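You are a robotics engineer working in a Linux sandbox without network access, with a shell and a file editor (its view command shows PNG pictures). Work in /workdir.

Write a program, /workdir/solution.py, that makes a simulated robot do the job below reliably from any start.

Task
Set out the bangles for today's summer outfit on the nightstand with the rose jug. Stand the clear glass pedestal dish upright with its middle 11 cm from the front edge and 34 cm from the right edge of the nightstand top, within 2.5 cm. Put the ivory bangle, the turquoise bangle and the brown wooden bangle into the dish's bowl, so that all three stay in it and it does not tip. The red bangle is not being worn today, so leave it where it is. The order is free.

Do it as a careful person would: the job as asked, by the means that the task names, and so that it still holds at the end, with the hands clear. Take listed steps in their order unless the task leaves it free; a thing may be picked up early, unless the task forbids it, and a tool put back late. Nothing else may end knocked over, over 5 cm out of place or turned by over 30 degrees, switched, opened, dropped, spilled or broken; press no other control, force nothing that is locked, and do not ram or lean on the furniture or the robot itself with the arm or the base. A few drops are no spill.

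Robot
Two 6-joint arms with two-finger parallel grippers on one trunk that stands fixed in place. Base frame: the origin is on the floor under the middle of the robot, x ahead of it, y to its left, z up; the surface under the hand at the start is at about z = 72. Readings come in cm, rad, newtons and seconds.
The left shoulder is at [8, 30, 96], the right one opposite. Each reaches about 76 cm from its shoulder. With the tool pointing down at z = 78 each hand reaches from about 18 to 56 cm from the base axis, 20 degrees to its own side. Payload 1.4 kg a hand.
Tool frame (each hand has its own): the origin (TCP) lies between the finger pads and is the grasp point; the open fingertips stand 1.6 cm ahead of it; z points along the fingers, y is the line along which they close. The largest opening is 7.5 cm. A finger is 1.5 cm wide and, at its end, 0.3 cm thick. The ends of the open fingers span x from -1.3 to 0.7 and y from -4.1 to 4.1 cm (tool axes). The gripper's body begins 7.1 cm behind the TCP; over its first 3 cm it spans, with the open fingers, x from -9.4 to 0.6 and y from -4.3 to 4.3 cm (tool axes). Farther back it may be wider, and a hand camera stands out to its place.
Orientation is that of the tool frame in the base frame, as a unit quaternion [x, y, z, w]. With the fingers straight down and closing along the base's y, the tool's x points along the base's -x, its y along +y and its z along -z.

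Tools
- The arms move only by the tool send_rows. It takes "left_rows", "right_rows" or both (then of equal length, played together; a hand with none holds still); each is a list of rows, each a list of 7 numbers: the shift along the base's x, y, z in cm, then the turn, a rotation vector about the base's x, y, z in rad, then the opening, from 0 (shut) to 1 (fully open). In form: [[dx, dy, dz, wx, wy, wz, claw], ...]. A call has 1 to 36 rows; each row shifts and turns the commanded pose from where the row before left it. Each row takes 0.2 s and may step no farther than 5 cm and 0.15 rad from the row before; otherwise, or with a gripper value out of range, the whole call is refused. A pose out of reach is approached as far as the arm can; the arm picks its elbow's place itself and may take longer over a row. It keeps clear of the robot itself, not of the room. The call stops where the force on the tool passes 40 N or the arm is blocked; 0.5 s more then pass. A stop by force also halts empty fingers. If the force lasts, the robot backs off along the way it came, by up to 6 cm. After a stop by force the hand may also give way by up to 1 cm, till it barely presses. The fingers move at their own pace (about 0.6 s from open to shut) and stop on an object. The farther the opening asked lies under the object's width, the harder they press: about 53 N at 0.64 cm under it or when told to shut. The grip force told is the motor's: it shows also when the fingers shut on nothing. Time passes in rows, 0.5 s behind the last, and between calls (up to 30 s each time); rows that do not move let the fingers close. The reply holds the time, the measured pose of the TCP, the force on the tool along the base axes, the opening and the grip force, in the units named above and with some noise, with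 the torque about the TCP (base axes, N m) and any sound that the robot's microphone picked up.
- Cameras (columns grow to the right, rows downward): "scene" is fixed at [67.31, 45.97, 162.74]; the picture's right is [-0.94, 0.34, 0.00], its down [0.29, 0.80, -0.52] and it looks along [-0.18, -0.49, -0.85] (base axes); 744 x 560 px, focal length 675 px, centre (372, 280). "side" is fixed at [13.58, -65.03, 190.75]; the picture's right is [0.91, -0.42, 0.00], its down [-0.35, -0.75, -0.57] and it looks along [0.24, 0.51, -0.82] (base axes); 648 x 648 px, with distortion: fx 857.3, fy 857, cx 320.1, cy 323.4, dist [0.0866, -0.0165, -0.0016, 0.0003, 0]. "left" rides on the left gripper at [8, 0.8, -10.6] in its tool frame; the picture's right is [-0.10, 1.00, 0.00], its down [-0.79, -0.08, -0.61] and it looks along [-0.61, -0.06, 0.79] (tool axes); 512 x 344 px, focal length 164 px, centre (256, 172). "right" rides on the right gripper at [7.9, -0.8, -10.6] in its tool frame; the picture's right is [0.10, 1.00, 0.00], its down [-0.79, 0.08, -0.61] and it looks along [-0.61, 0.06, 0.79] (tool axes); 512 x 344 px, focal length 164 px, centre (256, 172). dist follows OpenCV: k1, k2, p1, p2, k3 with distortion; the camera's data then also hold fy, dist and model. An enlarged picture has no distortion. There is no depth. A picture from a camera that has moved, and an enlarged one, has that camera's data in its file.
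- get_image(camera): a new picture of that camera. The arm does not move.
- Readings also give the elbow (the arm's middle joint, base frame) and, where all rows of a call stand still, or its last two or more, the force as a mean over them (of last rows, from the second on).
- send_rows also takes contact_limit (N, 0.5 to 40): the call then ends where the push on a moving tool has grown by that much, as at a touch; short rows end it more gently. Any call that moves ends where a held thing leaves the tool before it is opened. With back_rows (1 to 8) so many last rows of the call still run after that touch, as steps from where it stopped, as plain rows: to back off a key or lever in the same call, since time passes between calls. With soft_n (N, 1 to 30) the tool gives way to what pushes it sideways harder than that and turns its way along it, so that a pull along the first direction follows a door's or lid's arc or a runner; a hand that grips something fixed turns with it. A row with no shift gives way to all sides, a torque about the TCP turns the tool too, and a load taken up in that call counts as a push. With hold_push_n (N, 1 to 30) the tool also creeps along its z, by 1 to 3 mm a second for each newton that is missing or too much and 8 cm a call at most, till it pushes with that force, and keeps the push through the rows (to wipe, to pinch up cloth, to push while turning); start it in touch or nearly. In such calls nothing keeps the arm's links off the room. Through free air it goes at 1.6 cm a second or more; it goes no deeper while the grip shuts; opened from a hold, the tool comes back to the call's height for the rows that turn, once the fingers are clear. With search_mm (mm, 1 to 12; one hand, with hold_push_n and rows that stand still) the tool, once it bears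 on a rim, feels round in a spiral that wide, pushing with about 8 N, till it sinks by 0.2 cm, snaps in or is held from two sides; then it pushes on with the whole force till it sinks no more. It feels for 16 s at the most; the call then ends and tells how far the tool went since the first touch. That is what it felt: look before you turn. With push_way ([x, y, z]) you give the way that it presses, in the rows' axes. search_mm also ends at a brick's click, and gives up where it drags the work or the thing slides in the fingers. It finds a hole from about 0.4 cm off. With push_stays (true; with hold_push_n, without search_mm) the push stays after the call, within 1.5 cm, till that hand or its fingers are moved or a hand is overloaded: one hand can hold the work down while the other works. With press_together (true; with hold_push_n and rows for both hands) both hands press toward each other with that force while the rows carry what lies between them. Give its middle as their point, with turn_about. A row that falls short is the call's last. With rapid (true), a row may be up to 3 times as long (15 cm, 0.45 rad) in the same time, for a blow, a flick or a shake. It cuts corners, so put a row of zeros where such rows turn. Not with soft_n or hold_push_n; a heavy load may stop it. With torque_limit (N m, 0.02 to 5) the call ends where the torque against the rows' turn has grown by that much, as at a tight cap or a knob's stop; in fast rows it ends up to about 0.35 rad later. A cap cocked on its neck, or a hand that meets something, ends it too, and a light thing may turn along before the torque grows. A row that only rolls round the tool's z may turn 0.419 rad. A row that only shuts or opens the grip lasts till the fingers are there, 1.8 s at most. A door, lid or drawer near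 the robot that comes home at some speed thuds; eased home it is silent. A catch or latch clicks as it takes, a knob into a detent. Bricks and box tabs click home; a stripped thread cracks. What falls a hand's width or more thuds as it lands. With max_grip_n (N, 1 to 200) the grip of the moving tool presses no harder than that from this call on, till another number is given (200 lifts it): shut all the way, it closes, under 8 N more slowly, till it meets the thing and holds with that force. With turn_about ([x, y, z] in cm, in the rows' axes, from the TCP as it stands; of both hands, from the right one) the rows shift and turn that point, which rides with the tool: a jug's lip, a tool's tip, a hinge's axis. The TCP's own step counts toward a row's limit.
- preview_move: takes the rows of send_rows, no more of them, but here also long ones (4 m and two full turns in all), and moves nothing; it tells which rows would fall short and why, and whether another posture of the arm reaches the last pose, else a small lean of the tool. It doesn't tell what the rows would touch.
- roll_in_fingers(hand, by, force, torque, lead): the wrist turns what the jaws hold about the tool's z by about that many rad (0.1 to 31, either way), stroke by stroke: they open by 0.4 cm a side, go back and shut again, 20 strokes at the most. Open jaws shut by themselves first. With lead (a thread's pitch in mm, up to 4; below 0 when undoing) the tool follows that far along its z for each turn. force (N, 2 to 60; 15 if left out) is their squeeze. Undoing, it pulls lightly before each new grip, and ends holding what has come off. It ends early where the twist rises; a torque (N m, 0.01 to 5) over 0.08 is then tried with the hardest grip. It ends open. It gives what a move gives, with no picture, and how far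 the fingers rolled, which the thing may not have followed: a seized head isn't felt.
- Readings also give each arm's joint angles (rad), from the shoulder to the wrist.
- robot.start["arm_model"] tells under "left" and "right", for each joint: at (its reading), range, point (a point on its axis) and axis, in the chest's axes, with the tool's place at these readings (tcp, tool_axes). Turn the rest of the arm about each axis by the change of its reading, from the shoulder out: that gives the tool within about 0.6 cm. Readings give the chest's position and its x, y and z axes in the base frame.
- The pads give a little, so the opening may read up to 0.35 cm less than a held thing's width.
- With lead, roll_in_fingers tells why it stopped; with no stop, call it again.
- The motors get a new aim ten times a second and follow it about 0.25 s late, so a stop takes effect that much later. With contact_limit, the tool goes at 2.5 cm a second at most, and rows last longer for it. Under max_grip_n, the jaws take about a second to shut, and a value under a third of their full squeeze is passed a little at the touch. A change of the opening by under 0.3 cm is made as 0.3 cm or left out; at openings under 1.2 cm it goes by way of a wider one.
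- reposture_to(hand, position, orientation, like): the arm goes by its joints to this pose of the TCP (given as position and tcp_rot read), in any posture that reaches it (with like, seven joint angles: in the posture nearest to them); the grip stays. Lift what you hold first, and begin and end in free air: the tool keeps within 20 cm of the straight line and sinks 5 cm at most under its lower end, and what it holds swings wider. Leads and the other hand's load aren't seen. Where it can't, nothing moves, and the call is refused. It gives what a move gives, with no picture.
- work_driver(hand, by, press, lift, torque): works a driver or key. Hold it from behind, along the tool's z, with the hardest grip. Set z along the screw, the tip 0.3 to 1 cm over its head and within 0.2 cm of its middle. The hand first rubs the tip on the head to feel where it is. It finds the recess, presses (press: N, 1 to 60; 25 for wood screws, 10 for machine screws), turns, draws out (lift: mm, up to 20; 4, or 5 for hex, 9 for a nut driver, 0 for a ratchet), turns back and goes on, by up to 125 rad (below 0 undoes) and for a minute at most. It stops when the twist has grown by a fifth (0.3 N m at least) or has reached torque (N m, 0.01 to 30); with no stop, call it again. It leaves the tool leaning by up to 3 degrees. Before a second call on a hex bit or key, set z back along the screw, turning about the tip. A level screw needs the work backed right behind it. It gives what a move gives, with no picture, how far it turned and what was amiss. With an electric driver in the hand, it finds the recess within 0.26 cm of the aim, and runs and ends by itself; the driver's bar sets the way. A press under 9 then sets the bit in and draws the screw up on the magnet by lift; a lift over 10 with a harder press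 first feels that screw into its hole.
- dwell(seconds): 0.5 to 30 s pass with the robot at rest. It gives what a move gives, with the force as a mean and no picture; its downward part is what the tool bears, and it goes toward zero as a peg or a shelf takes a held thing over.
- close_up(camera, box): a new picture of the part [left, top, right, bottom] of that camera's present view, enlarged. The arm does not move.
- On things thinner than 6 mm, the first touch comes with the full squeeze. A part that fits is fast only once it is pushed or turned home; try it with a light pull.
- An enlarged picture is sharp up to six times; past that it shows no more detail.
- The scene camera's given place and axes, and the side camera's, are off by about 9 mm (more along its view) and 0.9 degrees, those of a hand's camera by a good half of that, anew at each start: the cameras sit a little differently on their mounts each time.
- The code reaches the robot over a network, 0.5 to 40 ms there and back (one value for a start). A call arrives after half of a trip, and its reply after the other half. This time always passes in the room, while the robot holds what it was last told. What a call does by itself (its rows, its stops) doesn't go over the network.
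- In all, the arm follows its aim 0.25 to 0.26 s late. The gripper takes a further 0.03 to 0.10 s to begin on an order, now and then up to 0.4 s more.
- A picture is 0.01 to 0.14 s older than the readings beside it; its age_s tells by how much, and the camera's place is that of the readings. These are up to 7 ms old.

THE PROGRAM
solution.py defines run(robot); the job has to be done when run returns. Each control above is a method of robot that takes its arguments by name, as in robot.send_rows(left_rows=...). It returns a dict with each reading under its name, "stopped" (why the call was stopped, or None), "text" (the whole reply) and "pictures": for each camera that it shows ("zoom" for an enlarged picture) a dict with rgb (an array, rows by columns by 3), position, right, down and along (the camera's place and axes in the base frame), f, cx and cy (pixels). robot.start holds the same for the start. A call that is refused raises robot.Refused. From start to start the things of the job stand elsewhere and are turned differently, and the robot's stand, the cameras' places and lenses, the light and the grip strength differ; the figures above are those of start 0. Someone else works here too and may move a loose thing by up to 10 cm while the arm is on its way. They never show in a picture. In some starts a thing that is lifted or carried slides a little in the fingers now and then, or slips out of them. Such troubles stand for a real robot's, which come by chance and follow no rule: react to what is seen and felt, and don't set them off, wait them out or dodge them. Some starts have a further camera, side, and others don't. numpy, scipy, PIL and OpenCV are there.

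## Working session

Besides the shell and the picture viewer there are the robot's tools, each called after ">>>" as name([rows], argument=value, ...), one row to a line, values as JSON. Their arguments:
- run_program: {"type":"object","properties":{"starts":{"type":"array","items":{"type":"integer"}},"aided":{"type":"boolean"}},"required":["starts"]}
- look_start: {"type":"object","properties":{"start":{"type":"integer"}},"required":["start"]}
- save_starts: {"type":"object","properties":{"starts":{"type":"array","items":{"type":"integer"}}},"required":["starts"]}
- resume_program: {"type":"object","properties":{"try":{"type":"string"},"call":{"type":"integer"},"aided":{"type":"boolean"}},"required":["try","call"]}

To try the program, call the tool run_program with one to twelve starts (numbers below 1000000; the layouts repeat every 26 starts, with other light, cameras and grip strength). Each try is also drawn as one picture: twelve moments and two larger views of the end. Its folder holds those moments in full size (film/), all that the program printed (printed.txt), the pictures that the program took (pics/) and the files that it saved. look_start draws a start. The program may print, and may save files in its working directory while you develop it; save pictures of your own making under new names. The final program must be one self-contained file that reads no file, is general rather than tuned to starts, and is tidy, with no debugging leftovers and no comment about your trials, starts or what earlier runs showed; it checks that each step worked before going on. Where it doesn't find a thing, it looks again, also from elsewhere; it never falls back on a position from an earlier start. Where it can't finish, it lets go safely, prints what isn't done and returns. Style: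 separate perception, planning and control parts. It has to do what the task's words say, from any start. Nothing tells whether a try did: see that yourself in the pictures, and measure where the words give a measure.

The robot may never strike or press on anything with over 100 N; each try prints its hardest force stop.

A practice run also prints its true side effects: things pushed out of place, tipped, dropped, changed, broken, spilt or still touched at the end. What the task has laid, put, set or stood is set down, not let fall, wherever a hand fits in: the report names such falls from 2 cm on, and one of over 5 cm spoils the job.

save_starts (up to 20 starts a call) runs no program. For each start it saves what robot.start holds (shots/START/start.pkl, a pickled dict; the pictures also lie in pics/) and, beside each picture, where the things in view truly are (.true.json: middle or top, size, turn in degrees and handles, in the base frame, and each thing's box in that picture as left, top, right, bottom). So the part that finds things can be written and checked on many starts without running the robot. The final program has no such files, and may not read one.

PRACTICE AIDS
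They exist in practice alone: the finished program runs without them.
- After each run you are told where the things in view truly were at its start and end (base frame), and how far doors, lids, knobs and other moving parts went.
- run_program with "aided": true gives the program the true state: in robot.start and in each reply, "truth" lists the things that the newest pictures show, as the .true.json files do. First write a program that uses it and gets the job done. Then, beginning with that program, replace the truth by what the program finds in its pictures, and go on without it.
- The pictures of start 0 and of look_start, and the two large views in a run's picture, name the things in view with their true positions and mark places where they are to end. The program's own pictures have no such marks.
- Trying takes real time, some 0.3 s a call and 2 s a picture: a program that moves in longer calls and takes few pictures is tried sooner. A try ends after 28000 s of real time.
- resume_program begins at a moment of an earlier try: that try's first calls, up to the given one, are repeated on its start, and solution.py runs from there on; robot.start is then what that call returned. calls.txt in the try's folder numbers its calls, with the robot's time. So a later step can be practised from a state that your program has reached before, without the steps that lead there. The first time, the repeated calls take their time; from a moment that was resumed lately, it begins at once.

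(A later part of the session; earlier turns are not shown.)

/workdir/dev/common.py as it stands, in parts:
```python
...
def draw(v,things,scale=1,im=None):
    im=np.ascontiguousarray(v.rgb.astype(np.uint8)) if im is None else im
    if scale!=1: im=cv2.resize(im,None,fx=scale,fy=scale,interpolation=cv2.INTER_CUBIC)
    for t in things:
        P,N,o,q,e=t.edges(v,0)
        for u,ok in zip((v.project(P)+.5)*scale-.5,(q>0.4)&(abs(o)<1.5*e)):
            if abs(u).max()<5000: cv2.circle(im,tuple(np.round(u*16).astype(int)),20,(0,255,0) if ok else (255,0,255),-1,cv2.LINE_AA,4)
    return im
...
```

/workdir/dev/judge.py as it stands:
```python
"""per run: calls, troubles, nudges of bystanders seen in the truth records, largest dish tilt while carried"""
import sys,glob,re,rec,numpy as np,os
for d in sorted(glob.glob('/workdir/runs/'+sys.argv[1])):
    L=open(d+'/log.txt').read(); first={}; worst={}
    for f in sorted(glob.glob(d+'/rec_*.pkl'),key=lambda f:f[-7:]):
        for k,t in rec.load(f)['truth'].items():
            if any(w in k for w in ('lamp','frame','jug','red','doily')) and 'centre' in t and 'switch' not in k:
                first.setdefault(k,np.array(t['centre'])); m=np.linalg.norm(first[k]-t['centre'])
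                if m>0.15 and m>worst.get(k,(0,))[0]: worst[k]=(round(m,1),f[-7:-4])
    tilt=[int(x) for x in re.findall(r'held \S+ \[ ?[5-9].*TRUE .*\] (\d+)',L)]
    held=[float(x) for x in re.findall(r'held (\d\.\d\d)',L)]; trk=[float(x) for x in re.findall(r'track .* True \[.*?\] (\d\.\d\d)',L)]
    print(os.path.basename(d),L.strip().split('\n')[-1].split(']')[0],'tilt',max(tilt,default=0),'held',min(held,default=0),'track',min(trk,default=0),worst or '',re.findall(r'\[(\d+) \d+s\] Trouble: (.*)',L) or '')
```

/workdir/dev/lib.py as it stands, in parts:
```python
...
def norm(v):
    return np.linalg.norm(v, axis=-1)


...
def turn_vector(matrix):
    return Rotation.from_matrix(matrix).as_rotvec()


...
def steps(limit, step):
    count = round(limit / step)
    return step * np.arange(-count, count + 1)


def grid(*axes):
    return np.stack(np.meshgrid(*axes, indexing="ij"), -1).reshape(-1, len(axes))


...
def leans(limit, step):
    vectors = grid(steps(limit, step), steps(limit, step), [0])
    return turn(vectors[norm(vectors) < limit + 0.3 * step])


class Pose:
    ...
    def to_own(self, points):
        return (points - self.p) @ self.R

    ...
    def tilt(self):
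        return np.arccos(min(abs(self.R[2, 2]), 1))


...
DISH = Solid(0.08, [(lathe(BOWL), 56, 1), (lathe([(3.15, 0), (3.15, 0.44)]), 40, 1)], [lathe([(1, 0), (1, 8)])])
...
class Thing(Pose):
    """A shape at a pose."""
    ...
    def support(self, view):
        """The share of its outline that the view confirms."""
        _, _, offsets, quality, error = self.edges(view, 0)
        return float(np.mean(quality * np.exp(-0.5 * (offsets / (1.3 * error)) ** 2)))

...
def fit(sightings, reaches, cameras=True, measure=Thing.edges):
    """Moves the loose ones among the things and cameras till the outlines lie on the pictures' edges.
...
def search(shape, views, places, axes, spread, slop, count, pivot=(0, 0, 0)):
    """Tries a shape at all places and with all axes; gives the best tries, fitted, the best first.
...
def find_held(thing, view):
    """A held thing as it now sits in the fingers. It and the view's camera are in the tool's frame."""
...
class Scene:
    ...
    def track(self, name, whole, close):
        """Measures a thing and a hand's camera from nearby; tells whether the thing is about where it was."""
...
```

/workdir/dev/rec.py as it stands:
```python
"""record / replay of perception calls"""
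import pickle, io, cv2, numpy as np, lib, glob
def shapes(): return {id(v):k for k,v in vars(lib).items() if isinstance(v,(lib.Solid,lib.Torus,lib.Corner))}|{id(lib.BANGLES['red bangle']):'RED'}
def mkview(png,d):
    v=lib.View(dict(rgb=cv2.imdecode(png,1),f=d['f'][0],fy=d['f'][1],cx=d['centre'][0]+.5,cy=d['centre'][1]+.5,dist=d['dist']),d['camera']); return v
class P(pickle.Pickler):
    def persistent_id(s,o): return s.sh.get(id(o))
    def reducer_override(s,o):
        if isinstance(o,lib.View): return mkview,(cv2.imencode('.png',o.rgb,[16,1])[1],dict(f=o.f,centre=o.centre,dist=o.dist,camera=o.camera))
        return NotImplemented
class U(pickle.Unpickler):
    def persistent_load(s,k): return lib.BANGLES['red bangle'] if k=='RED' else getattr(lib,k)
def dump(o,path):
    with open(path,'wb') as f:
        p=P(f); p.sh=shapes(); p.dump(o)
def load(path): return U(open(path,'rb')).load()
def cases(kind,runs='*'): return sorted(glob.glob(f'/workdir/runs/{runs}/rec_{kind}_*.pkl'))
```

>>> run_program(starts=[108,109,110,111,112,113,114,115], aided=true)

```text
start 108: the program ran to its end; ended at 257 s after 259 calls; force stops 0; side effects: none; picture: runs/023_start108/film.png
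truly, at the start (base frame, cm): glass pedestal dish middle [63.0, -11.5, 78.4], turned -90.0 degrees; right nightstand top top [40.0, -5.5, 72.0], turned -90.0 degrees; ivory bangle middle [37.3, -20.0, 72.5], turned -14.0 degrees; glass compote top [63.0, -11.5, 80.9], turned -90.0 degrees; turquoise bangle middle [35.3, 8.4, 72.5], turned 145.0 degrees; wooden bangle middle [42.0, 25.1, 72.5], turned 49.0 degrees; red bangle middle [37.0, -33.0, 72.6], turned -90.0 degrees; dried petal ball middle [59.5, -30.5, 84.8], turned -90.0 degrees; rose jug middle [60.1, -32.1, 79.0], turned -70.0 degrees; lace doily middle [55.5, -30.5, 72.0], its own corners [[50.0, -20.2, 72.1], [45.2, -36.0, 72.1], [65.8, -36.0, 72.1], [65.9, -25.0, 72.1]], 100% lying open; right bedside lamp middle [57.8, 15.9, 89.4], turned -90.0 degrees; right lamp switch middle [64.2, 11.4, 77.1], turned to 12.0 degrees (shut -12.0, open 12.0); white octagonal photo frame middle [56.6, -1.6, 81.5], turned -93.0 degrees; right felt-lined drawer middle [48.3, -5.5, 64.1], slid to 0.0 (shut 0.0, open 27.0)
truly, at the end (base frame, cm): glass pedestal dish middle [42.6, -7.8, 78.4], turned -70.0 degrees; right nightstand top top [40.0, -5.5, 72.0], turned -90.0 degrees; ivory bangle middle [42.5, -7.7, 83.1], turned 2.0 degrees; glass compote top [42.6, -7.8, 80.9], turned -70.0 degrees; turquoise bangle middle [43.0, -7.9, 84.0], turned 121.0 degrees; wooden bangle middle [42.5, -8.0, 85.1], turned 15.0 degrees; red bangle middle [37.0, -33.0, 72.6], turned -90.0 degrees; dried petal ball middle [59.5, -30.5, 84.8], turned -90.0 degrees; right bedside lamp middle [57.8, 15.9, 89.4], turned -90.0 degrees; rose jug middle [60.1, -32.1, 79.0], turned -70.0 degrees; white octagonal photo frame middle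 [56.6, -1.6, 81.5], turned -93.0 degrees; lace doily middle [55.5, -30.5, 72.0], its own corners [[50.0, -20.2, 72.1], [45.2, -36.0, 72.1], [65.8, -36.0, 72.1], [65.9, -25.0, 72.1]], 100% lying open; right lamp switch middle [64.2, 11.4, 77.1], turned to 12.0 degrees (shut -12.0, open 12.0); right felt-lined drawer middle [48.3, -5.5, 64.1], slid to 0.0 (shut 0.0, open 27.0)
truly, parts that move: right lamp switch turns from -12 (shut) to 12 (open) degrees: 12 at the start, 12 to 12 on the way, 12 at the end; right felt-lined drawer slides from 0 (shut) to 270 (open) mm: 0 at the start, 0 to 0 on the way, 0 at the end; right pull-out tray slides from 0 (shut) to 260 (open) mm: 0 at the start, 0 to 0 on the way, 0 at the end; upper right bedside drawer slides from 0 (shut) to 300 (open) mm: 0 at the start, 0 to 0 on the way, 0 at the end
Done.

start 109: the program ran to its end; ended at 254 s after 257 calls; force stops 0; side effects: none; picture: runs/023_start109/film.png
truly, at the start (base frame, cm): glass pedestal dish middle [68.0, -11.5, 78.4], turned -90.0 degrees; right nightstand top top [45.0, -5.5, 72.0], turned -90.0 degrees; ivory bangle middle [41.6, -20.0, 72.5], turned 176.0 degrees; glass compote top [68.0, -11.5, 80.9], turned -90.0 degrees; turquoise bangle middle [46.4, 5.3, 72.5], turned -3.0 degrees; wooden bangle middle [45.2, 18.8, 72.5], turned -163.0 degrees; red bangle middle [42.0, -33.0, 72.6], turned -90.0 degrees; dried petal ball middle [64.5, -30.5, 84.8], turned -90.0 degrees; lace doily middle [60.5, -30.5, 72.0], its own corners [[55.0, -20.2, 72.1], [50.2, -36.0, 72.1], [70.8, -36.0, 72.1], [70.9, -25.0, 72.1]], 100% lying open; rose jug middle [65.1, -32.1, 79.0], turned -70.0 degrees; right bedside lamp middle [62.8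, 15.9, 89.4], turned -90.0 degrees; white octagonal photo frame middle [61.6, -1.6, 81.5], turned -93.0 degrees; right lamp switch middle [69.2, 11.4, 77.1], turned to 12.0 degrees (shut -12.0, open 12.0); right felt-lined drawer middle [53.3, -5.5, 64.1], slid to 0.0 (shut 0.0, open 27.0); right pull-out tray middle [57.8, -5.5, 58.3], slid to 0.0 (shut 0.0, open 26.0)
truly, at the end (base frame, cm): glass pedestal dish middle [47.4, -8.1, 78.4], turned -70.0 degrees; right nightstand top top [45.0, -5.5, 72.0], turned -90.0 degrees; ivory bangle middle [47.4, -8.0, 83.1], turned -172.0 degrees; glass compote top [47.4, -8.1, 80.9], turned -70.0 degrees; turquoise bangle middle [47.7, -8.5, 84.1], turned -16.0 degrees; wooden bangle middle [47.4, -8.1, 85.1], turned 174.0 degrees; red bangle middle [42.0, -33.0, 72.6], turned -90.0 degrees; dried petal ball middle [64.5, -30.5, 84.8], turned -90.0 degrees; right bedside lamp middle [62.8, 15.9, 89.4], turned -90.0 degrees; white octagonal photo frame middle [61.6, -1.6, 81.5], turned -93.0 degrees; rose jug middle [65.1, -32.1, 79.0], turned -70.0 degrees; lace doily middle [60.5, -30.5, 72.0], its own corners [[55.0, -20.2, 72.1], [50.2, -36.0, 72.1], [70.8, -36.0, 72.1], [70.9, -25.0, 72.1]], 100% lying open; right lamp switch middle [69.2, 11.4, 77.1], turned to 12.0 degrees (shut -12.0, open 12.0); right felt-lined drawer middle [53.3, -5.5, 64.1], slid to 0.0 (shut 0.0, open 27.0)
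truly, parts that move: right lamp switch turns from -12 (shut) to 12 (open) degrees: 12 at the start, 12 to 12 on the way, 12 at the end; right felt-lined drawer slides from 0 (shut) to 270 (open) mm: 0 at the start, 0 to 0 on the way, 0 at the end; right pull-out tray slides from 0 (shut) to 260 (open) mm: 0 at the start, 0 to 0 on the way, 0 at the end; upper right bedside drawer slides from 0 (shut) to 300 (open) mm: 0 at the start, 0 to 0 on the way, 0 at the end
Done.

start 110: the program ran to its end; ended at 270 s after 266 calls; force stops 0; side effects: none; picture: runs/023_start110/film.png
truly, at the start (base frame, cm): glass pedestal dish middle [68.0, -11.5, 78.4], turned -90.0 degrees; right nightstand top top [45.0, -5.5, 72.0], turned -90.0 degrees; ivory bangle middle [43.0, -22.0, 72.5], turned -90.0 degrees; glass compote top [68.0, -11.5, 80.9], turned -90.0 degrees; turquoise bangle middle [42.5, 6.1, 72.5], turned -6.0 degrees; wooden bangle middle [43.2, 16.8, 72.5], turned -174.0 degrees; red bangle middle [42.0, -33.0, 72.6], turned -90.0 degrees; dried petal ball middle [64.5, -30.5, 84.8], turned -90.0 degrees; lace doily middle [60.5, -30.5, 72.0], its own corners [[55.0, -20.2, 72.1], [50.2, -36.0, 72.1], [70.8, -36.0, 72.1], [70.9, -25.0, 72.1]], 100% lying open; rose jug middle [65.1, -32.1, 79.0], turned -70.0 degrees; right bedside lamp middle [62.8, 15.9, 89.4], turned -90.0 degrees; white octagonal photo frame middle [61.6, -1.6, 81.5], turned -93.0 degrees; right lamp switch middle [69.2, 11.4, 77.1], turned to 12.0 degrees (shut -12.0, open 12.0); right felt-lined drawer middle [53.3, -5.5, 64.1], slid to 0.0 (shut 0.0, open 27.0); right pull-out tray middle [57.8, -5.5, 58.3], slid to 0.0 (shut 0.0, open 26.0)
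truly, at the end (base frame, cm): glass pedestal dish middle [47.5, -7.8, 78.4], turned -69.0 degrees; right nightstand top top [45.0, -5.5, 72.0], turned -90.0 degrees; ivory bangle middle [47.3, -7.7, 83.1], turned -122.0 degrees; glass compote top [47.5, -7.8, 80.9], turned -69.0 degrees; turquoise bangle middle [47.5, -7.8, 84.1], turned -23.0 degrees; wooden bangle middle [47.4, -7.5, 85.1], turned 171.0 degrees; red bangle middle [42.0, -33.0, 72.6], turned -90.0 degrees; dried petal ball middle [64.5, -30.5, 84.8], turned -90.0 degrees; right bedside lamp middle [62.8, 15.9, 89.4], turned -90.0 degrees; rose jug middle [65.1, -32.1, 79.0], turned -70.0 degrees; white octagonal photo frame middle [61.6, -1.6, 81.5], turned -93.0 degrees; lace doily middle [60.5, -30.5, 72.0], its own corners [[55.0, -20.2, 72.1], [50.2, -36.0, 72.1], [70.8, -36.0, 72.1], [70.9, -25.0, 72.1]], 100% lying open; right lamp switch middle [69.2, 11.4, 77.1], turned to 12.0 degrees (shut -12.0, open 12.0); right felt-lined drawer middle [53.3, -5.5, 64.1], slid to 0.0 (shut 0.0, open 27.0)
truly, parts that move: right lamp switch turns from -12 (shut) to 12 (open) degrees: 12 at the start, 12 to 12 on the way, 12 at the end; right felt-lined drawer slides from 0 (shut) to 270 (open) mm: 0 at the start, 0 to 0 on the way, 0 at the end; right pull-out tray slides from 0 (shut) to 260 (open) mm: 0 at the start, 0 to 0 on the way, 0 at the end; upper right bedside drawer slides from 0 (shut) to 300 (open) mm: 0 at the start, 0 to 0 on the way, 0 at the end
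Done.

start 111: the program ran to its end; ended at 259 s after 266 calls; force stops 0; side effects: none; picture: runs/023_start111/film.png
truly, at the start (base frame, cm): glass pedestal dish middle [68.0, -11.5, 78.4], turned -90.0 degrees; right nightstand top top [45.0, -5.5, 72.0], turned -90.0 degrees; ivory bangle middle [40.5, -20.7, 72.5], turned 131.0 degrees; glass compote top [68.0, -11.5, 80.9], turned -90.0 degrees; turquoise bangle middle [40.8, 4.1, 72.5], turned -176.0 degrees; wooden bangle middle [43.1, 20.0, 72.5], turned 57.0 degrees; red bangle middle [42.0, -33.0, 72.6], turned -90.0 degrees; dried petal ball middle [64.5, -30.5, 84.8], turned -90.0 degrees; lace doily middle [60.5, -30.5, 72.0], its own corners [[55.0, -20.2, 72.1], [50.2, -36.0, 72.1], [70.8, -36.0, 72.1], [70.9, -25.0, 72.1]], 100% lying open; rose jug middle [65.1, -32.1, 79.0], turned -70.0 degrees; right bedside lamp middle [62.8, 15.9, 89.4], turned -90.0 degrees; white octagonal photo frame middle [61.6, -1.6, 81.5], turned -93.0 degrees; right lamp switch middle [69.2, 11.4, 77.1], turned to 12.0 degrees (shut -12.0, open 12.0); right felt-lined drawer middle [53.3, -5.5, 64.1], slid to 0.0 (shut 0.0, open 27.0); right pull-out tray middle [57.8, -5.5, 58.3], slid to 0.0 (shut 0.0, open 26.0)
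truly, at the end (base frame, cm): glass pedestal dish middle [47.6, -7.9, 78.4], turned -70.0 degrees; right nightstand top top [45.0, -5.5, 72.0], turned -90.0 degrees; ivory bangle middle [47.6, -7.9, 83.1], turned 122.0 degrees; glass compote top [47.6, -7.9, 80.9], turned -70.0 degrees; turquoise bangle middle [47.9, -8.2, 84.1], turned 167.0 degrees; wooden bangle middle [47.6, -7.9, 85.1], turned 34.0 degrees; red bangle middle [42.0, -33.0, 72.6], turned -90.0 degrees; dried petal ball middle [64.5, -30.5, 84.8], turned -90.0 degrees; right bedside lamp middle [62.8, 15.9, 89.4], turned -90.0 degrees; rose jug middle [65.1, -32.1, 79.0], turned -70.0 degrees; white octagonal photo frame middle [61.6, -1.6, 81.5], turned -93.0 degrees; lace doily middle [60.5, -30.5, 72.0], its own corners [[55.0, -20.2, 72.1], [50.2, -36.0, 72.1], [70.8, -36.0, 72.1], [70.9, -25.0, 72.1]], 100% lying open; right lamp switch middle [69.2, 11.4, 77.1], turned to 12.0 degrees (shut -12.0, open 12.0); right felt-lined drawer middle [53.3, -5.5, 64.1], slid to 0.0 (shut 0.0, open 27.0)
truly, parts that move: right lamp switch turns from -12 (shut) to 12 (open) degrees: 12 at the start, 12 to 12 on the way, 12 at the end; right felt-lined drawer slides from 0 (shut) to 270 (open) mm: 0 at the start, 0 to 0 on the way, 0 at the end; right pull-out tray slides from 0 (shut) to 260 (open) mm: 0 at the start, 0 to 0 on the way, 0 at the end; upper right bedside drawer slides from 0 (shut) to 300 (open) mm: 0 at the start, 0 to 0 on the way, 0 at the end
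Done.

start 112: the program ran to its end; ended at 258 s after 261 calls; force stops 0; side effects: none; picture: runs/023_start112/film.png
truly, at the start (base frame, cm): glass pedestal dish middle [63.0, -6.5, 78.4], turned -90.0 degrees; right nightstand top top [40.0, -0.5, 72.0], turned -90.0 degrees; ivory bangle middle [38.0, -17.0, 72.5], turned -90.0 degrees; glass compote top [63.0, -6.5, 80.9], turned -90.0 degrees; turquoise bangle middle [42.6, 8.1, 72.5], turned 89.0 degrees; wooden bangle middle [33.9, 28.0, 72.5], turned 96.0 degrees; red bangle middle [37.0, -28.0, 72.6], turned -90.0 degrees; dried petal ball middle [59.5, -25.5, 84.8], turned -90.0 degrees; rose jug middle [60.1, -27.1, 79.0], turned -70.0 degrees; lace doily middle [55.5, -25.5, 72.0], its own corners [[50.0, -15.2, 72.1], [45.2, -31.0, 72.1], [65.8, -31.0, 72.1], [65.9, -20.0, 72.1]], 100% lying open; right bedside lamp middle [57.8, 20.9, 89.4], turned -90.0 degrees; white octagonal photo frame middle [56.6, 3.4, 81.5], turned -93.0 degrees; right lamp switch middle [64.2, 16.4, 77.1], turned to 12.0 degrees (shut -12.0, open 12.0); right felt-lined drawer middle [48.3, -0.5, 64.1], slid to 0.0 (shut 0.0, open 27.0); right pull-out tray middle [52.8, -0.5, 58.3], slid to 0.0 (shut 0.0, open 26.0)
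truly, at the end (base frame, cm): glass pedestal dish middle [42.6, -2.9, 78.4], turned -68.0 degrees; right nightstand top top [40.0, -0.5, 72.0], turned -90.0 degrees; ivory bangle middle [42.5, -2.9, 83.1], turned -98.0 degrees; glass compote top [42.6, -2.9, 80.9], turned -68.0 degrees; turquoise bangle middle [42.4, -2.9, 84.1], turned 33.0 degrees; wooden bangle middle [42.6, -2.9, 85.1], turned 60.0 degrees; red bangle middle [37.0, -28.0, 72.6], turned -90.0 degrees; dried petal ball middle [59.5, -25.5, 84.8], turned -90.0 degrees; right bedside lamp middle [57.8, 20.9, 89.4], turned -90.0 degrees; rose jug middle [60.1, -27.1, 79.0], turned -70.0 degrees; white octagonal photo frame middle [56.6, 3.4, 81.5], turned -93.0 degrees; lace doily middle [55.5, -25.5, 72.0], its own corners [[50.0, -15.2, 72.1], [45.2, -31.0, 72.1], [65.8, -31.0, 72.1], [65.9, -20.0, 72.1]], 100% lying open; right lamp switch middle [64.2, 16.4, 77.1], turned to 12.0 degrees (shut -12.0, open 12.0); right felt-lined drawer middle [48.3, -0.5, 64.1], slid to 0.0 (shut 0.0, open 27.0)
truly, parts that move: right lamp switch turns from -12 (shut) to 12 (open) degrees: 12 at the start, 12 to 12 on the way, 12 at the end; right felt-lined drawer slides from 0 (shut) to 270 (open) mm: 0 at the start, 0 to 0 on the way, 0 at the end; right pull-out tray slides from 0 (shut) to 260 (open) mm: 0 at the start, 0 to 0 on the way, 0 at the end; upper right bedside drawer slides from 0 (shut) to 300 (open) mm: 0 at the start, 0 to 0 on the way, 0 at the end
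Done.

start 113: the program ran to its end; ended at 250 s after 253 calls; force stops 0; side effects: none; picture: runs/023_start113/film.png
truly, at the start (base frame, cm): glass pedestal dish middle [68.0, -6.5, 78.4], turned -90.0 degrees; right nightstand top top [45.0, -0.5, 72.0], turned -90.0 degrees; ivory bangle middle [43.0, -17.0, 72.5], turned -90.0 degrees; glass compote top [68.0, -6.5, 80.9], turned -90.0 degrees; turquoise bangle middle [47.9, 7.5, 72.5], turned -92.0 degrees; wooden bangle middle [42.6, 30.9, 72.5], turned -106.0 degrees; red bangle middle [42.0, -28.0, 72.6], turned -90.0 degrees; dried petal ball middle [64.5, -25.5, 84.8], turned -90.0 degrees; right bedside lamp middle [62.8, 20.9, 89.4], turned -90.0 degrees; lace doily middle [60.5, -25.5, 72.0], its own corners [[55.0, -15.2, 72.1], [50.2, -31.0, 72.1], [70.8, -31.0, 72.1], [70.9, -20.0, 72.1]], 100% lying open; rose jug middle [65.1, -27.1, 79.0], turned -70.0 degrees; white octagonal photo frame middle [61.6, 3.4, 81.5], turned -93.0 degrees; right lamp switch middle [69.2, 16.4, 77.1], turned to 12.0 degrees (shut -12.0, open 12.0); right felt-lined drawer middle [53.3, -0.5, 64.1], slid to 0.0 (shut 0.0, open 27.0)
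truly, at the end (base frame, cm): glass pedestal dish middle [47.3, -3.2, 78.4], turned -66.0 degrees; right nightstand top top [45.0, -0.5, 72.0], turned -90.0 degrees; ivory bangle middle [47.1, -3.0, 83.1], turned -97.0 degrees; glass compote top [47.3, -3.2, 80.9], turned -66.0 degrees; turquoise bangle middle [47.2, -3.2, 84.0], turned -121.0 degrees; wooden bangle middle [47.2, -3.1, 85.1], turned -141.0 degrees; red bangle middle [42.0, -28.0, 72.6], turned -90.0 degrees; dried petal ball middle [64.5, -25.5, 84.8], turned -90.0 degrees; right bedside lamp middle [62.8, 20.9, 89.4], turned -90.0 degrees; white octagonal photo frame middle [61.6, 3.4, 81.5], turned -93.0 degrees; rose jug middle [65.1, -27.1, 79.0], turned -70.0 degrees; lace doily middle [60.5, -25.5, 72.0], its own corners [[55.0, -15.2, 72.1], [50.2, -31.0, 72.1], [70.8, -31.0, 72.1], [70.9, -20.0, 72.1]], 100% lying open; right lamp switch middle [69.2, 16.4, 77.1], turned to 12.0 degrees (shut -12.0, open 12.0)
truly, parts that move: right lamp switch turns from -12 (shut) to 12 (open) degrees: 12 at the start, 12 to 12 on the way, 12 at the end; right felt-lined drawer slides from 0 (shut) to 270 (open) mm: 0 at the start, 0 to 0 on the way, 0 at the end; right pull-out tray slides from 0 (shut) to 260 (open) mm: 0 at the start, 0 to 0 on the way, 0 at the end; upper right bedside drawer slides from 0 (shut) to 300 (open) mm: 0 at the start, 0 to 0 on the way, 0 at the end
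Done.

start 114: the program ran to its end; ended at 254 s after 257 calls; force stops 0; side effects: none; picture: runs/023_start114/film.png
truly, at the start (base frame, cm): glass pedestal dish middle [68.0, -1.5, 78.4], turned -90.0 degrees; right nightstand top top [45.0, 4.5, 72.0], turned -90.0 degrees; ivory bangle middle [40.7, -11.4, 72.5], turned -179.0 degrees; glass compote top [68.0, -1.5, 80.9], turned -90.0 degrees; turquoise bangle middle [39.8, 13.1, 72.5], turned -17.0 degrees; wooden bangle middle [45.2, 31.3, 72.5], turned -132.0 degrees; red bangle middle [42.0, -23.0, 72.6], turned -90.0 degrees; dried petal ball middle [64.5, -20.5, 84.8], turned -90.0 degrees; lace doily middle [60.5, -20.5, 72.0], its own corners [[55.0, -10.2, 72.1], [50.2, -26.0, 72.1], [70.8, -26.0, 72.1], [70.9, -15.0, 72.1]], 100% lying open; rose jug middle [65.1, -22.1, 79.0], turned -70.0 degrees; right bedside lamp middle [62.8, 25.9, 89.4], turned -90.0 degrees; white octagonal photo frame middle [61.6, 8.4, 81.5], turned -93.0 degrees; right lamp switch middle [69.2, 21.4, 77.1], turned to 12.0 degrees (shut -12.0, open 12.0); right felt-lined drawer middle [53.3, 4.5, 64.1], slid to 0.0 (shut 0.0, open 27.0)
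truly, at the end (base frame, cm): glass pedestal dish middle [47.1, 2.1, 78.4], turned -74.0 degrees; right nightstand top top [45.0, 4.5, 72.0], turned -90.0 degrees; ivory bangle middle [47.1, 2.2, 83.1], turned 170.0 degrees; glass compote top [47.1, 2.1, 80.9], turned -74.0 degrees; turquoise bangle middle [46.8, 2.1, 84.1], turned -23.0 degrees; wooden bangle middle [47.1, 2.3, 85.1], turned -164.0 degrees; red bangle middle [42.0, -23.0, 72.6], turned -90.0 degrees; dried petal ball middle [64.5, -20.5, 84.8], turned -90.0 degrees; right bedside lamp middle [62.8, 25.9, 89.4], turned -90.0 degrees; white octagonal photo frame middle [61.6, 8.4, 81.5], turned -93.0 degrees; rose jug middle [65.1, -22.1, 79.0], turned -70.0 degrees; lace doily middle [60.5, -20.5, 72.0], its own corners [[55.0, -10.2, 72.1], [50.2, -26.0, 72.1], [70.8, -26.0, 72.1], [70.9, -15.0, 72.1]], 100% lying open; right lamp switch middle [69.2, 21.4, 77.1], turned to 12.0 degrees (shut -12.0, open 12.0)
truly, parts that move: right lamp switch turns from -12 (shut) to 12 (open) degrees: 12 at the start, 12 to 12 on the way, 12 at the end; right felt-lined drawer slides from 0 (shut) to 270 (open) mm: 0 at the start, 0 to 0 on the way, 0 at the end; right pull-out tray slides from 0 (shut) to 260 (open) mm: 0 at the start, 0 to 0 on the way, 0 at the end; upper right bedside drawer slides from 0 (shut) to 300 (open) mm: 0 at the start, 0 to 0 on the way, 0 at the end
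Done.

start 115: the program ran to its end; ended at 258 s after 260 calls; force stops 0; side effects: none; picture: runs/023_start115/film.png
truly, at the start (base frame, cm): glass pedestal dish middle [68.0, -6.5, 78.4], turned -90.0 degrees; right nightstand top top [45.0, -0.5, 72.0], turned -90.0 degrees; ivory bangle middle [39.2, -17.6, 72.5], turned 93.0 degrees; glass compote top [68.0, -6.5, 80.9], turned -90.0 degrees; turquoise bangle middle [41.9, 8.0, 72.5], turned -179.0 degrees; wooden bangle middle [40.0, 20.1, 72.5], turned -177.0 degrees; red bangle middle [42.0, -28.0, 72.6], turned -90.0 degrees; dried petal ball middle [64.5, -25.5, 84.8], turned -90.0 degrees; right bedside lamp middle [62.8, 20.9, 89.4], turned -90.0 degrees; lace doily middle [60.5, -25.5, 72.0], its own corners [[55.0, -15.2, 72.1], [50.2, -31.0, 72.1], [70.8, -31.0, 72.1], [70.9, -20.0, 72.1]], 100% lying open; rose jug middle [65.1, -27.1, 79.0], turned -70.0 degrees; white octagonal photo frame middle [61.6, 3.4, 81.5], turned -93.0 degrees; right lamp switch middle [69.2, 16.4, 77.1], turned to 12.0 degrees (shut -12.0, open 12.0); right felt-lined drawer middle [53.3, -0.5, 64.1], slid to 0.0 (shut 0.0, open 27.0)
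truly, at the end (base frame, cm): glass pedestal dish middle [47.3, -2.9, 78.4], turned -71.0 degrees; right nightstand top top [45.0, -0.5, 72.0], turned -90.0 degrees; ivory bangle middle [47.4, -3.0, 83.1], turned 106.0 degrees; glass compote top [47.3, -2.9, 80.9], turned -71.0 degrees; turquoise bangle middle [47.2, -2.7, 84.0], turned 168.0 degrees; wooden bangle middle [47.1, -2.8, 85.1], turned 161.0 degrees; red bangle middle [42.0, -28.0, 72.6], turned -90.0 degrees; dried petal ball middle [64.5, -25.5, 84.8], turned -90.0 degrees; right bedside lamp middle [62.8, 20.9, 89.4], turned -90.0 degrees; white octagonal photo frame middle [61.6, 3.4, 81.5], turned -93.0 degrees; rose jug middle [65.1, -27.1, 79.0], turned -70.0 degrees; lace doily middle [60.5, -25.5, 72.0], its own corners [[55.0, -15.2, 72.1], [50.2, -31.0, 72.1], [70.8, -31.0, 72.1], [70.9, -20.0, 72.1]], 100% lying open; right lamp switch middle [69.2, 16.4, 77.1], turned to 12.0 degrees (shut -12.0, open 12.0)
truly, parts that move: right lamp switch turns from -12 (shut) to 12 (open) degrees: 12 at the start, 12 to 12 on the way, 12 at the end; right felt-lined drawer slides from 0 (shut) to 270 (open) mm: 0 at the start, 0 to 0 on the way, 0 at the end; right pull-out tray slides from 0 (shut) to 260 (open) mm: 0 at the start, 0 to 0 on the way, 0 at the end; upper right bedside drawer slides from 0 (shut) to 300 (open) mm: 0 at the start, 0 to 0 on the way, 0 at the end
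Done.
```

```bash
cd /workdir/dev && python judge.py '023_*'
```

```text
023_start108 [259 257s tilt 3 held 0.51 track 0.45  
023_start109 [257 254s tilt 2 held 0.45 track 0.42  
023_start110 [266 270s tilt 6 held 0.29 track 0.43  
023_start111 [266 259s tilt 4 held 0.34 track 0.44  
023_start112 [261 258s tilt 3 held 0.44 track 0.46  
023_start113 [253 250s tilt 4 held 0.45 track 0.53  
023_start114 [257 253s tilt 2 held 0.4 track 0.44  
023_start115 [260 258s tilt 4 held 0.49 track 0.49  
```

```bash
cd /workdir; grep -h "PLAN dish" runs/023_*/log.txt | cut -d' ' -f6- | tr '\n' ';'; echo; grep -v "way" runs/023_start110/log.txt | cut -c1-140 | sed -n 5,34p; cd dev; python - <<'E'
import rec,glob,lib,numpy as np,cv2
from lib import *
from common import draw
ims=[]
fs=sorted(glob.glob('/workdir/runs/023_start110/rec_track_0*.pkl'))[3:6]+sorted(glob.glob('/workdir/runs/023_start110/rec_held_0*.pkl'))[:3]
for f in fs:
    d=rec.load(f)
    if 'track' in f:
        s,name,whole,close=d['args']; s.track(name,whole,close); im=draw(close,[s.things[name]])
    else:
        t,v=d['args']; im=draw(v,[find_held(t,v)])
    ims.append(cv2.resize(im,(480,380))[...,::-1])
cv2.imwrite('/workdir/view/a.png',np.vstack([np.hstack(ims[:3]),np.hstack(ims[3:])]))
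E
```

```text
right 0.8 0.85 1.0 4.6;right 0.8 0.85 1.0 4.6;right 0.8 0.85 1.0 4.4;right 0.8 0.85 1.0 4.3;right 0.8 0.85 1.0 6.5;right 0.8 0.85 1.0 5.4;right 0.8 0.85 1.0 6.0;right 0.6 0.6 1.0 4.4;
[30 50s]   locate tool [ 56.76 -15.28  89.34] err [ 0.08 -0.39 -0.71] [ 1.6  1.6 -2.4] gap 3.57
[31 50s] track dish True [ 67.93 -11.69  72.01] 0.49 cam [ 0.29 -0.41 -0.3 ] [ 1.4 -0.8  0.7] TRUE [68.0, -11.5, 78.4] 0
[33 52s]   locate tool [ 59.67 -14.91  87.42] err [ 0.07 -0.11 -0.69] [ 1.4  1.7 -2.4] gap 3.57
[34 52s] track dish True [ 67.87 -11.66  72.02] 0.49 cam [-0.13  0.19  0.05] [-0.1  0.2  0.4] TRUE [68.0, -11.5, 78.4] 0
[36 53s]   locate tool [ 60.97 -15.07  86.63] err [ 0.04 -0.09 -0.69] [ 1.4  1.6 -2.1] gap 3.57
[37 53s] track dish True [ 67.86 -11.67  72.02] 0.46 cam [-0.03 -0.02 -0.02] [ 0.  -0.1  0.2] TRUE [68.0, -11.5, 78.4] 0
[39 55s]   locate tool [ 62.08 -15.16  85.73] err [ 0.05 -0.06 -0.66] [ 1.2  1.8 -1.9] gap 3.57
[40 55s] track dish True [ 67.87 -11.66  72.03] 0.44 cam [0.   0.02 0.  ] [-0.1 -0.   0. ] TRUE [68.0, -11.5, 78.4] 0
[42 56s]   locate tool [ 63.46 -15.34  84.95] err [ 0.06 -0.06 -0.64] [ 1.2  1.8 -1.8] gap 3.57
[43 56s] track dish True [ 67.9  -11.71  72.04] 0.43 cam [ 0.01 -0.03 -0.01] [-0.1 -0.1  0.1] TRUE [68.0, -11.5, 78.4] 0
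[45 57s]   locate tool [ 64.7  -15.4   84.01] err [ 0.09 -0.05 -0.67] [ 1.4  1.6 -2.1] gap 3.57
[46 57s] track dish True [ 67.89 -11.67  72.05] 0.46 cam [0.03 0.08 0.03] [ 0.2  0.1 -0.1] TRUE [68.0, -11.5, 78.4] 0
[52 65s] held 0.29 [ 8.78 -2.46  9.14] d [-0.03  0.09 -0.03] lean 1.7 TRUE [67.4, -11.2, 79.6] 2
[52 65s] pinched tool [ 64.66 -15.23  85.42] err [ 0.03 -0.04 -0.67] [ 1.5  1.4 -2. ] gap 0.42 TRUE [67.4, -11.2, 79.6] 2
[54 68s]   locate tool [ 62.03 -17.97  85.1 ] err [ 0.02 -0.07 -0.89] [ 1.6  2.9 -2.1] gap 0.42
[55 68s] held 0.29 [ 8.82 -2.33  9.21] d [0.03 0.13 0.07] lean 0.9 TRUE [64.7, -13.7, 79.5] 3
[57 69s]   locate tool [ 60.05 -20.72  85.45] err [ 0.12 -0.11 -0.78] [ 1.3  3.  -1.6] gap 0.42
[58 69s] held 0.39 [ 8.95 -2.15  9.18] d [ 0.13  0.18 -0.03] lean 0.7 TRUE [62.7, -16.4, 79.9] 5
[60 72s]   locate tool [ 55.91 -21.36  85.53] err [ 0.02 -0.13 -0.93] [ 2.3  2.5 -2.2] gap 0.42
[61 72s] held 0.35 [ 8.97 -2.09  9.14] d [ 0.01  0.06 -0.03] lean 1.0 TRUE [58.5, -17.0, 80.0] 4
[63 74s]   locate tool [ 51.57 -21.67  85.57] err [ 0.05 -0.31 -0.96] [ 2.3  2.5 -2.4] gap 0.42
[64 74s] held 0.39 [ 9.   -2.1   9.02] d [ 0.04 -0.01 -0.12] lean 0.7 TRUE [54.0, -17.3, 80.0] 5
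[66 77s]   locate tool [ 48.23 -17.39  85.28] err [ 0.19 -0.45 -0.85] [ 1.9  2.5 -1.9] gap 0.42
[67 77s] held 0.45 [ 9.01 -2.1   8.95] d [ 0.    0.   -0.07] lean 0.5 TRUE [50.4, -13.1, 79.6] 5
[69 80s]   locate tool [ 44.51 -12.66  85.11] err [ 0.29 -0.51 -0.79] [ 1.3  2.7 -2.2] gap 0.42
[70 80s] held 0.49 [ 9.05 -2.11  8.87] d [ 0.04 -0.01 -0.08] lean 1.5 TRUE [46.6, -8.4, 79.4] 6
[76 86s] lower 0.66 tool [ 44.85 -12.55  84.11] err [ 0.29 -0.51 -0.79] [ 1.3  2.7 -2.2] gap 0.42 off [0.19 0.13 0.66] TRUE [46.9, -7.9, 78.
[76 86s] before let go [47.34 -8.16 72.3 ] tilt 1.6 TRUE [46.9, -7.9, 78.7] 5
[78 88s] let go tool [ 45.08 -12.42  84.38] err [ 0.29 -0.51 -0.79] [ 1.3  2.7 -2.2] gap 3.61 TRUE [47.5, -7.8, 78.4] 0 TRUE [47.5, -7.8, 78
[89 99s] update 4 views; red b[ 41.8 -33. ]0.82 woode[43.2 16.8]0.77 ivory[ 42.8 -22. ]0.92 turqu[42.5  6.1]0.90 night[ 35.7 -42.4]0.59 phot
```

View /workdir/view/a.png

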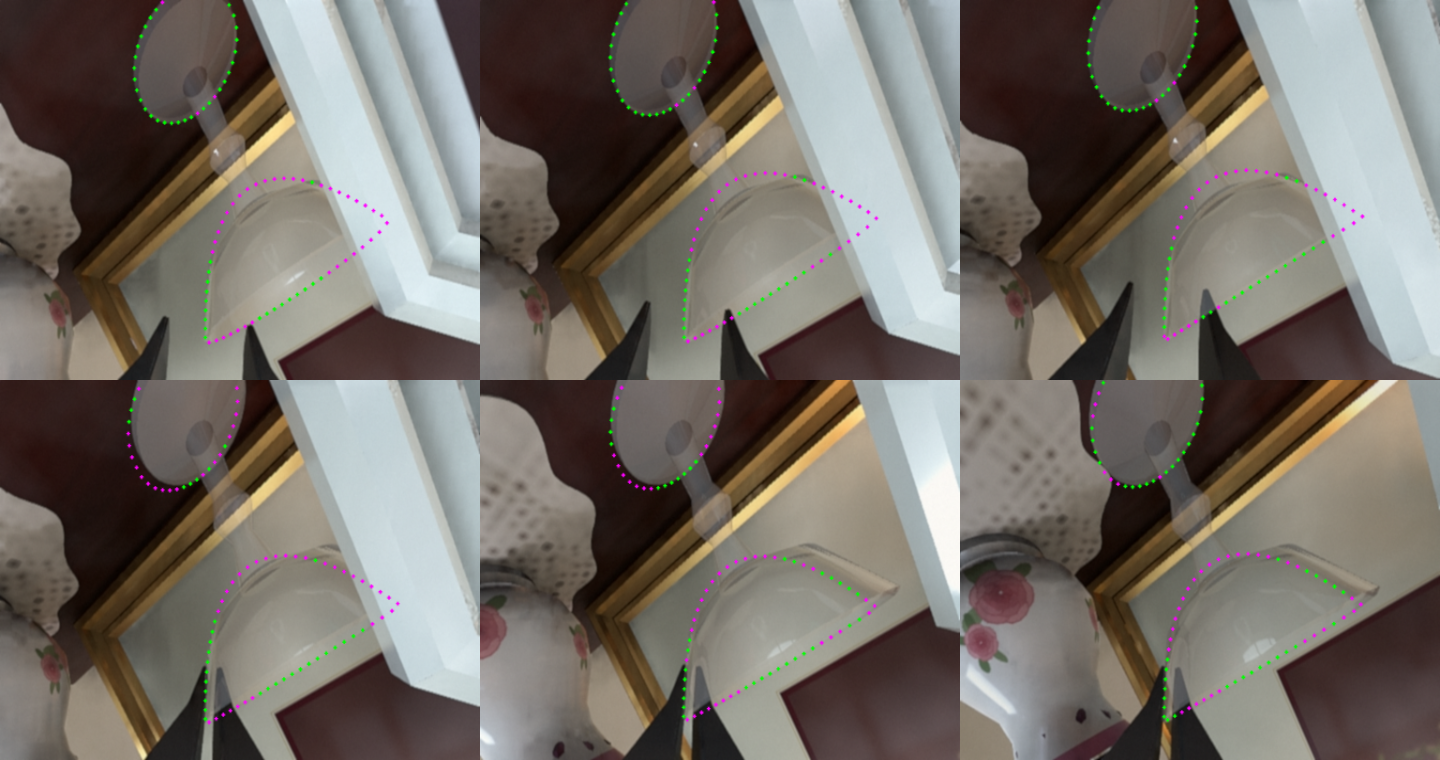

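```bash
cd /workdir/dev && cat > h5.py <<'E'
import rec,glob,lib,numpy as np,copy,sys,time
from lib import *
ANY=copy.copy(DISH); ANY.channel='any'
def held2(thing,view,shape,reaches,spread,doubt0,k):
    grip=np.array([0,0,1.0])
    places=grip+grid(steps(1.2,0.3),steps(0.3,0.3),steps(1.2,0.3))
    slid=search(shape,[view],places,thing.R@leans(0.6,0.12),[0.5]*3+[0.1]*3,0.2,3,thing.to_own(grip))[0]
    same=Thing(shape,thing.p,thing.R,spread); fit([(same,view)],reaches)
    return same,slid
out=[]
runs=sorted(glob.glob('/workdir/runs/01[679]_*')+glob.glob('/workdir/runs/02[23]_*'))[int(sys.argv[1])::2]
import pickle
for d in runs:
    for f in sorted(glob.glob(d+'/rec_held_*.pkl')):
        r=rec.load(f); t,v=r['args']
        if t.shape is not DISH: continue
        T=r['truth']['glass pedestal dish']; row=dict(f=f[14:],true=T['tilt'],c=T['centre'])
        for nm,sh in (('pale',DISH),('any',ANY)):
            for kind,th in zip(('same','slid'),held2(t,v,sh,(0.3,0.2,0.2),[0.1]*3+[0.03]*3,0,0)):
                w=r['tool']@th
                row[nm+kind]=(np.degrees(w.tilt()),Thing(DISH,th.p,th.R).support(v),Thing(ANY,th.p,th.R).support(v),np.degrees(norm(turn_vector(th.R@t.R.T))),th.p,th.R)
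            th=Thing(sh,t.p,t.R,[0.3]*3+[0.06]*3); fit([(th,v)],(0.8,0.6,0.4,0.3,0.2)); w=r['tool']@th
            row[nm+'wide']=(np.degrees(w.tilt()),Thing(DISH,th.p,th.R).support(v),Thing(ANY,th.p,th.R).support(v),np.degrees(norm(turn_vector(th.R@t.R.T))),th.p,th.R)
        out.append(row)
pickle.dump(out,open(f'/tmp/h5_{sys.argv[1]}.pkl','wb'))
E
time (python h5.py 0 & python h5.py 1; wait); python - <<'E'
import pickle,numpy as np
R=sum((pickle.load(open(f'/tmp/h5_{i}.pkl','rb')) for i in (0,1)),[]); print(len(R))
K=[a+b for a in ('pale','any') for b in ('same','wide','slid')]
for k in K:
    e=np.array([r[k][0]-r['true'] for r in R]); print(k,'err',np.percentile(abs(e),[50,90,97,100]).round(1),'sup pale',np.percentile([r[k][1] for r in R],[0,5,50]).round(2),'any',np.percentile([r[k][2] for r in R],[0,5,50]).round(2))
for r in R:
    if r['true']>=4: print(r['f'][:12],r['f'][-7:-4],r['true'],' '.join('%s %.1f(%.2f %.2f)'%(k[0]+k[-4:],*r[k][:3]) for k in K))
E
```

```text
211
palesame err [0.6 2.6 3.9 6.3] sup pale [0.12 0.26 0.52] any [0.13 0.27 0.54]
palewide err [0.5 1.7 3.6 4.5] sup pale [0.22 0.41 0.54] any [0.21 0.43 0.55]
paleslid err [0.5 1.7 3.5 5.2] sup pale [0.35 0.42 0.53] any [0.36 0.44 0.55]
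anysame err [0.6 2.6 3.7 5.5] sup pale [0.12 0.26 0.52] any [0.13 0.26 0.54]
anywide err [0.5 1.5 3.1 4.5] sup pale [0.2  0.4  0.53] any [0.22 0.43 0.55]
anyslid err [0.5 1.9 3.6 5.9] sup pale [0.24 0.41 0.52] any [0.35 0.45 0.55]
016_start13/ 062 4 psame 0.6(0.16 0.16) pwide 3.7(0.37 0.39) pslid 4.2(0.36 0.40) asame 0.3(0.13 0.14) awide 3.5(0.35 0.38) aslid 4.5(0.35 0.40)
016_start13/ 065 5 psame 1.1(0.42 0.42) pwide 0.7(0.44 0.43) pslid 1.2(0.46 0.50) asame 1.1(0.42 0.42) awide 0.5(0.44 0.43) aslid 1.3(0.45 0.50)
016_start13/ 068 5 psame 1.9(0.37 0.37) pwide 0.5(0.41 0.40) pslid 3.3(0.49 0.50) asame 1.8(0.38 0.38) awide 1.6(0.39 0.41) aslid 1.6(0.41 0.44)
016_start13/ 071 7 psame 0.7(0.26 0.27) pwide 2.7(0.37 0.38) pslid 2.2(0.40 0.41) asame 1.5(0.28 0.33) awide 2.9(0.36 0.37) aslid 1.2(0.40 0.42)
016_start13/ 074 6 psame 1.2(0.43 0.45) pwide 2.4(0.46 0.47) pslid 2.5(0.47 0.48) asame 0.6(0.41 0.46) awide 2.5(0.47 0.48) aslid 0.3(0.41 0.47)
016_start13/ 082 4 psame 0.7(0.49 0.48) pwide 0.7(0.48 0.48) pslid 0.7(0.49 0.48) asame 0.6(0.48 0.48) awide 1.0(0.46 0.52) aslid 1.0(0.45 0.51)
016_start13/ 085 4 psame 0.7(0.50 0.50) pwide 1.0(0.49 0.50) pslid 1.0(0.49 0.50) asame 0.7(0.48 0.48) awide 1.3(0.48 0.49) aslid 1.1(0.41 0.48)
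016_start18/ 054 5 psame 1.1(0.15 0.16) pwide 4.1(0.41 0.42) pslid 5.3(0.44 0.44) asame 1.4(0.16 0.18) awide 2.9(0.31 0.31) aslid 5.6(0.41 0.45)
017_start20/ 104 4 psame 1.3(0.30 0.32) pwide 1.8(0.65 0.65) pslid 1.8(0.65 0.66) asame 1.3(0.27 0.33) awide 2.6(0.62 0.66) aslid 2.0(0.64 0.66)
017_start42/ 052 4 psame 1.7(0.28 0.29) pwide 2.3(0.46 0.48) pslid 3.2(0.47 0.47) asame 1.5(0.27 0.29) awide 2.2(0.45 0.47) aslid 3.3(0.47 0.48)
017_start42/ 072 4 psame 0.6(0.31 0.33) pwide 2.7(0.51 0.53) pslid 1.8(0.50 0.51) asame 1.1(0.27 0.31) awide 2.7(0.52 0.54) aslid 2.1(0.50 0.54)
019_start103 052 4 psame 0.6(0.23 0.24) pwide 3.3(0.63 0.64) pslid 3.4(0.63 0.63) asame 0.4(0.22 0.24) awide 3.3(0.63 0.64) aslid 3.5(0.61 0.63)
023_start111 056 4 psame 1.0(0.49 0.50) pwide 2.7(0.56 0.57) pslid 2.7(0.56 0.56) asame 1.4(0.41 0.48) awide 2.5(0.55 0.56) aslid 1.5(0.47 0.54)
023_start111 059 4 psame 1.6(0.52 0.54) pwide 1.6(0.52 0.54) pslid 1.8(0.51 0.53) asame 1.6(0.52 0.54) awide 1.2(0.45 0.48) aslid 0.6(0.46 0.57)
023_start113 056 4 psame 1.4(0.45 0.48) pwide 4.5(0.58 0.61) pslid 1.8(0.54 0.55) asame 2.5(0.48 0.52) awide 4.5(0.58 0.61) aslid 0.9(0.49 0.58)
023_start115 053 4 psame 0.4(0.22 0.24) pwide 3.5(0.58 0.60) pslid 3.8(0.57 0.60) asame 0.3(0.22 0.24) awide 3.6(0.58 0.61) aslid 3.8(0.57 0.60)
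016_start12/ 053 4 psame 0.9(0.24 0.23) pwide 3.7(0.44 0.45) pslid 4.8(0.44 0.45) asame 1.2(0.26 0.25) awide 3.7(0.44 0.45) aslid 4.8(0.44 0.45)
016_start16/ 062 4 psame 1.7(0.21 0.21) pwide 3.6(0.40 0.42) pslid 5.5(0.41 0.43) asame 1.6(0.13 0.16) awide 2.8(0.31 0.33) aslid 5.0(0.36 0.41)
017_start25/ 055 4 psame 0.7(0.22 0.24) pwide 3.5(0.56 0.55) pslid 3.3(0.56 0.56) asame 0.5(0.23 0.24) awide 3.1(0.56 0.57) aslid 5.1(0.55 0.54)
017_start41/ 053 4 psame 3.0(0.57 0.57) pwide 3.4(0.58 0.58) pslid 3.5(0.59 0.58) asame 3.0(0.57 0.56) awide 1.5(0.51 0.54) aslid 3.6(0.58 0.57)
017_start7/r 071 4 psame 1.3(0.34 0.35) pwide 2.1(0.57 0.58) pslid 1.3(0.50 0.50) asame 1.2(0.34 0.36) awide 2.1(0.57 0.58) aslid 1.3(0.50 0.58)
017_start7/r 074 4 psame 1.5(0.53 0.53) pwide 1.7(0.54 0.54) pslid 1.7(0.53 0.54) asame 1.2(0.51 0.51) awide 2.4(0.53 0.57) aslid 1.9(0.53 0.55)
023_start110 058 5 psame 0.8(0.39 0.42) pwide 1.0(0.43 0.46) pslid 3.5(0.46 0.49) asame 0.8(0.39 0.43) awide 0.9(0.42 0.46) aslid 2.4(0.42 0.51)
023_start110 061 4 psame 1.9(0.35 0.38) pwide 1.9(0.39 0.42) pslid 3.8(0.41 0.44) asame 1.8(0.35 0.38) awide 1.9(0.39 0.42) aslid 3.0(0.37 0.44)
023_start110 064 5 psame 0.6(0.39 0.42) pwide 1.4(0.42 0.45) pslid 1.5(0.42 0.45) asame 0.4(0.37 0.42) awide 1.5(0.42 0.45) aslid 1.1(0.28 0.45)
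023_start110 067 5 psame 0.9(0.45 0.46) pwide 0.9(0.45 0.46) pslid 4.1(0.47 0.49) asame 1.9(0.40 0.49) awide 1.9(0.44 0.52) aslid 1.9(0.44 0.52)
023_start110 070 6 psame 2.2(0.49 0.51) pwide 2.6(0.50 0.53) pslid 1.1(0.47 0.50) asame 1.4(0.47 0.51) awide 3.4(0.46 0.52) aslid 1.3(0.47 0.51)
023_start114 059 5 psame 1.4(0.12 0.13) pwide 6.1(0.22 0.21) pslid 4.4(0.52 0.52) asame 1.3(0.12 0.13) awide 5.7(0.20 0.22) aslid 6.3(0.41 0.47)
real	0m55.238s
user	1m45.100s
sys	0m1.350s
```

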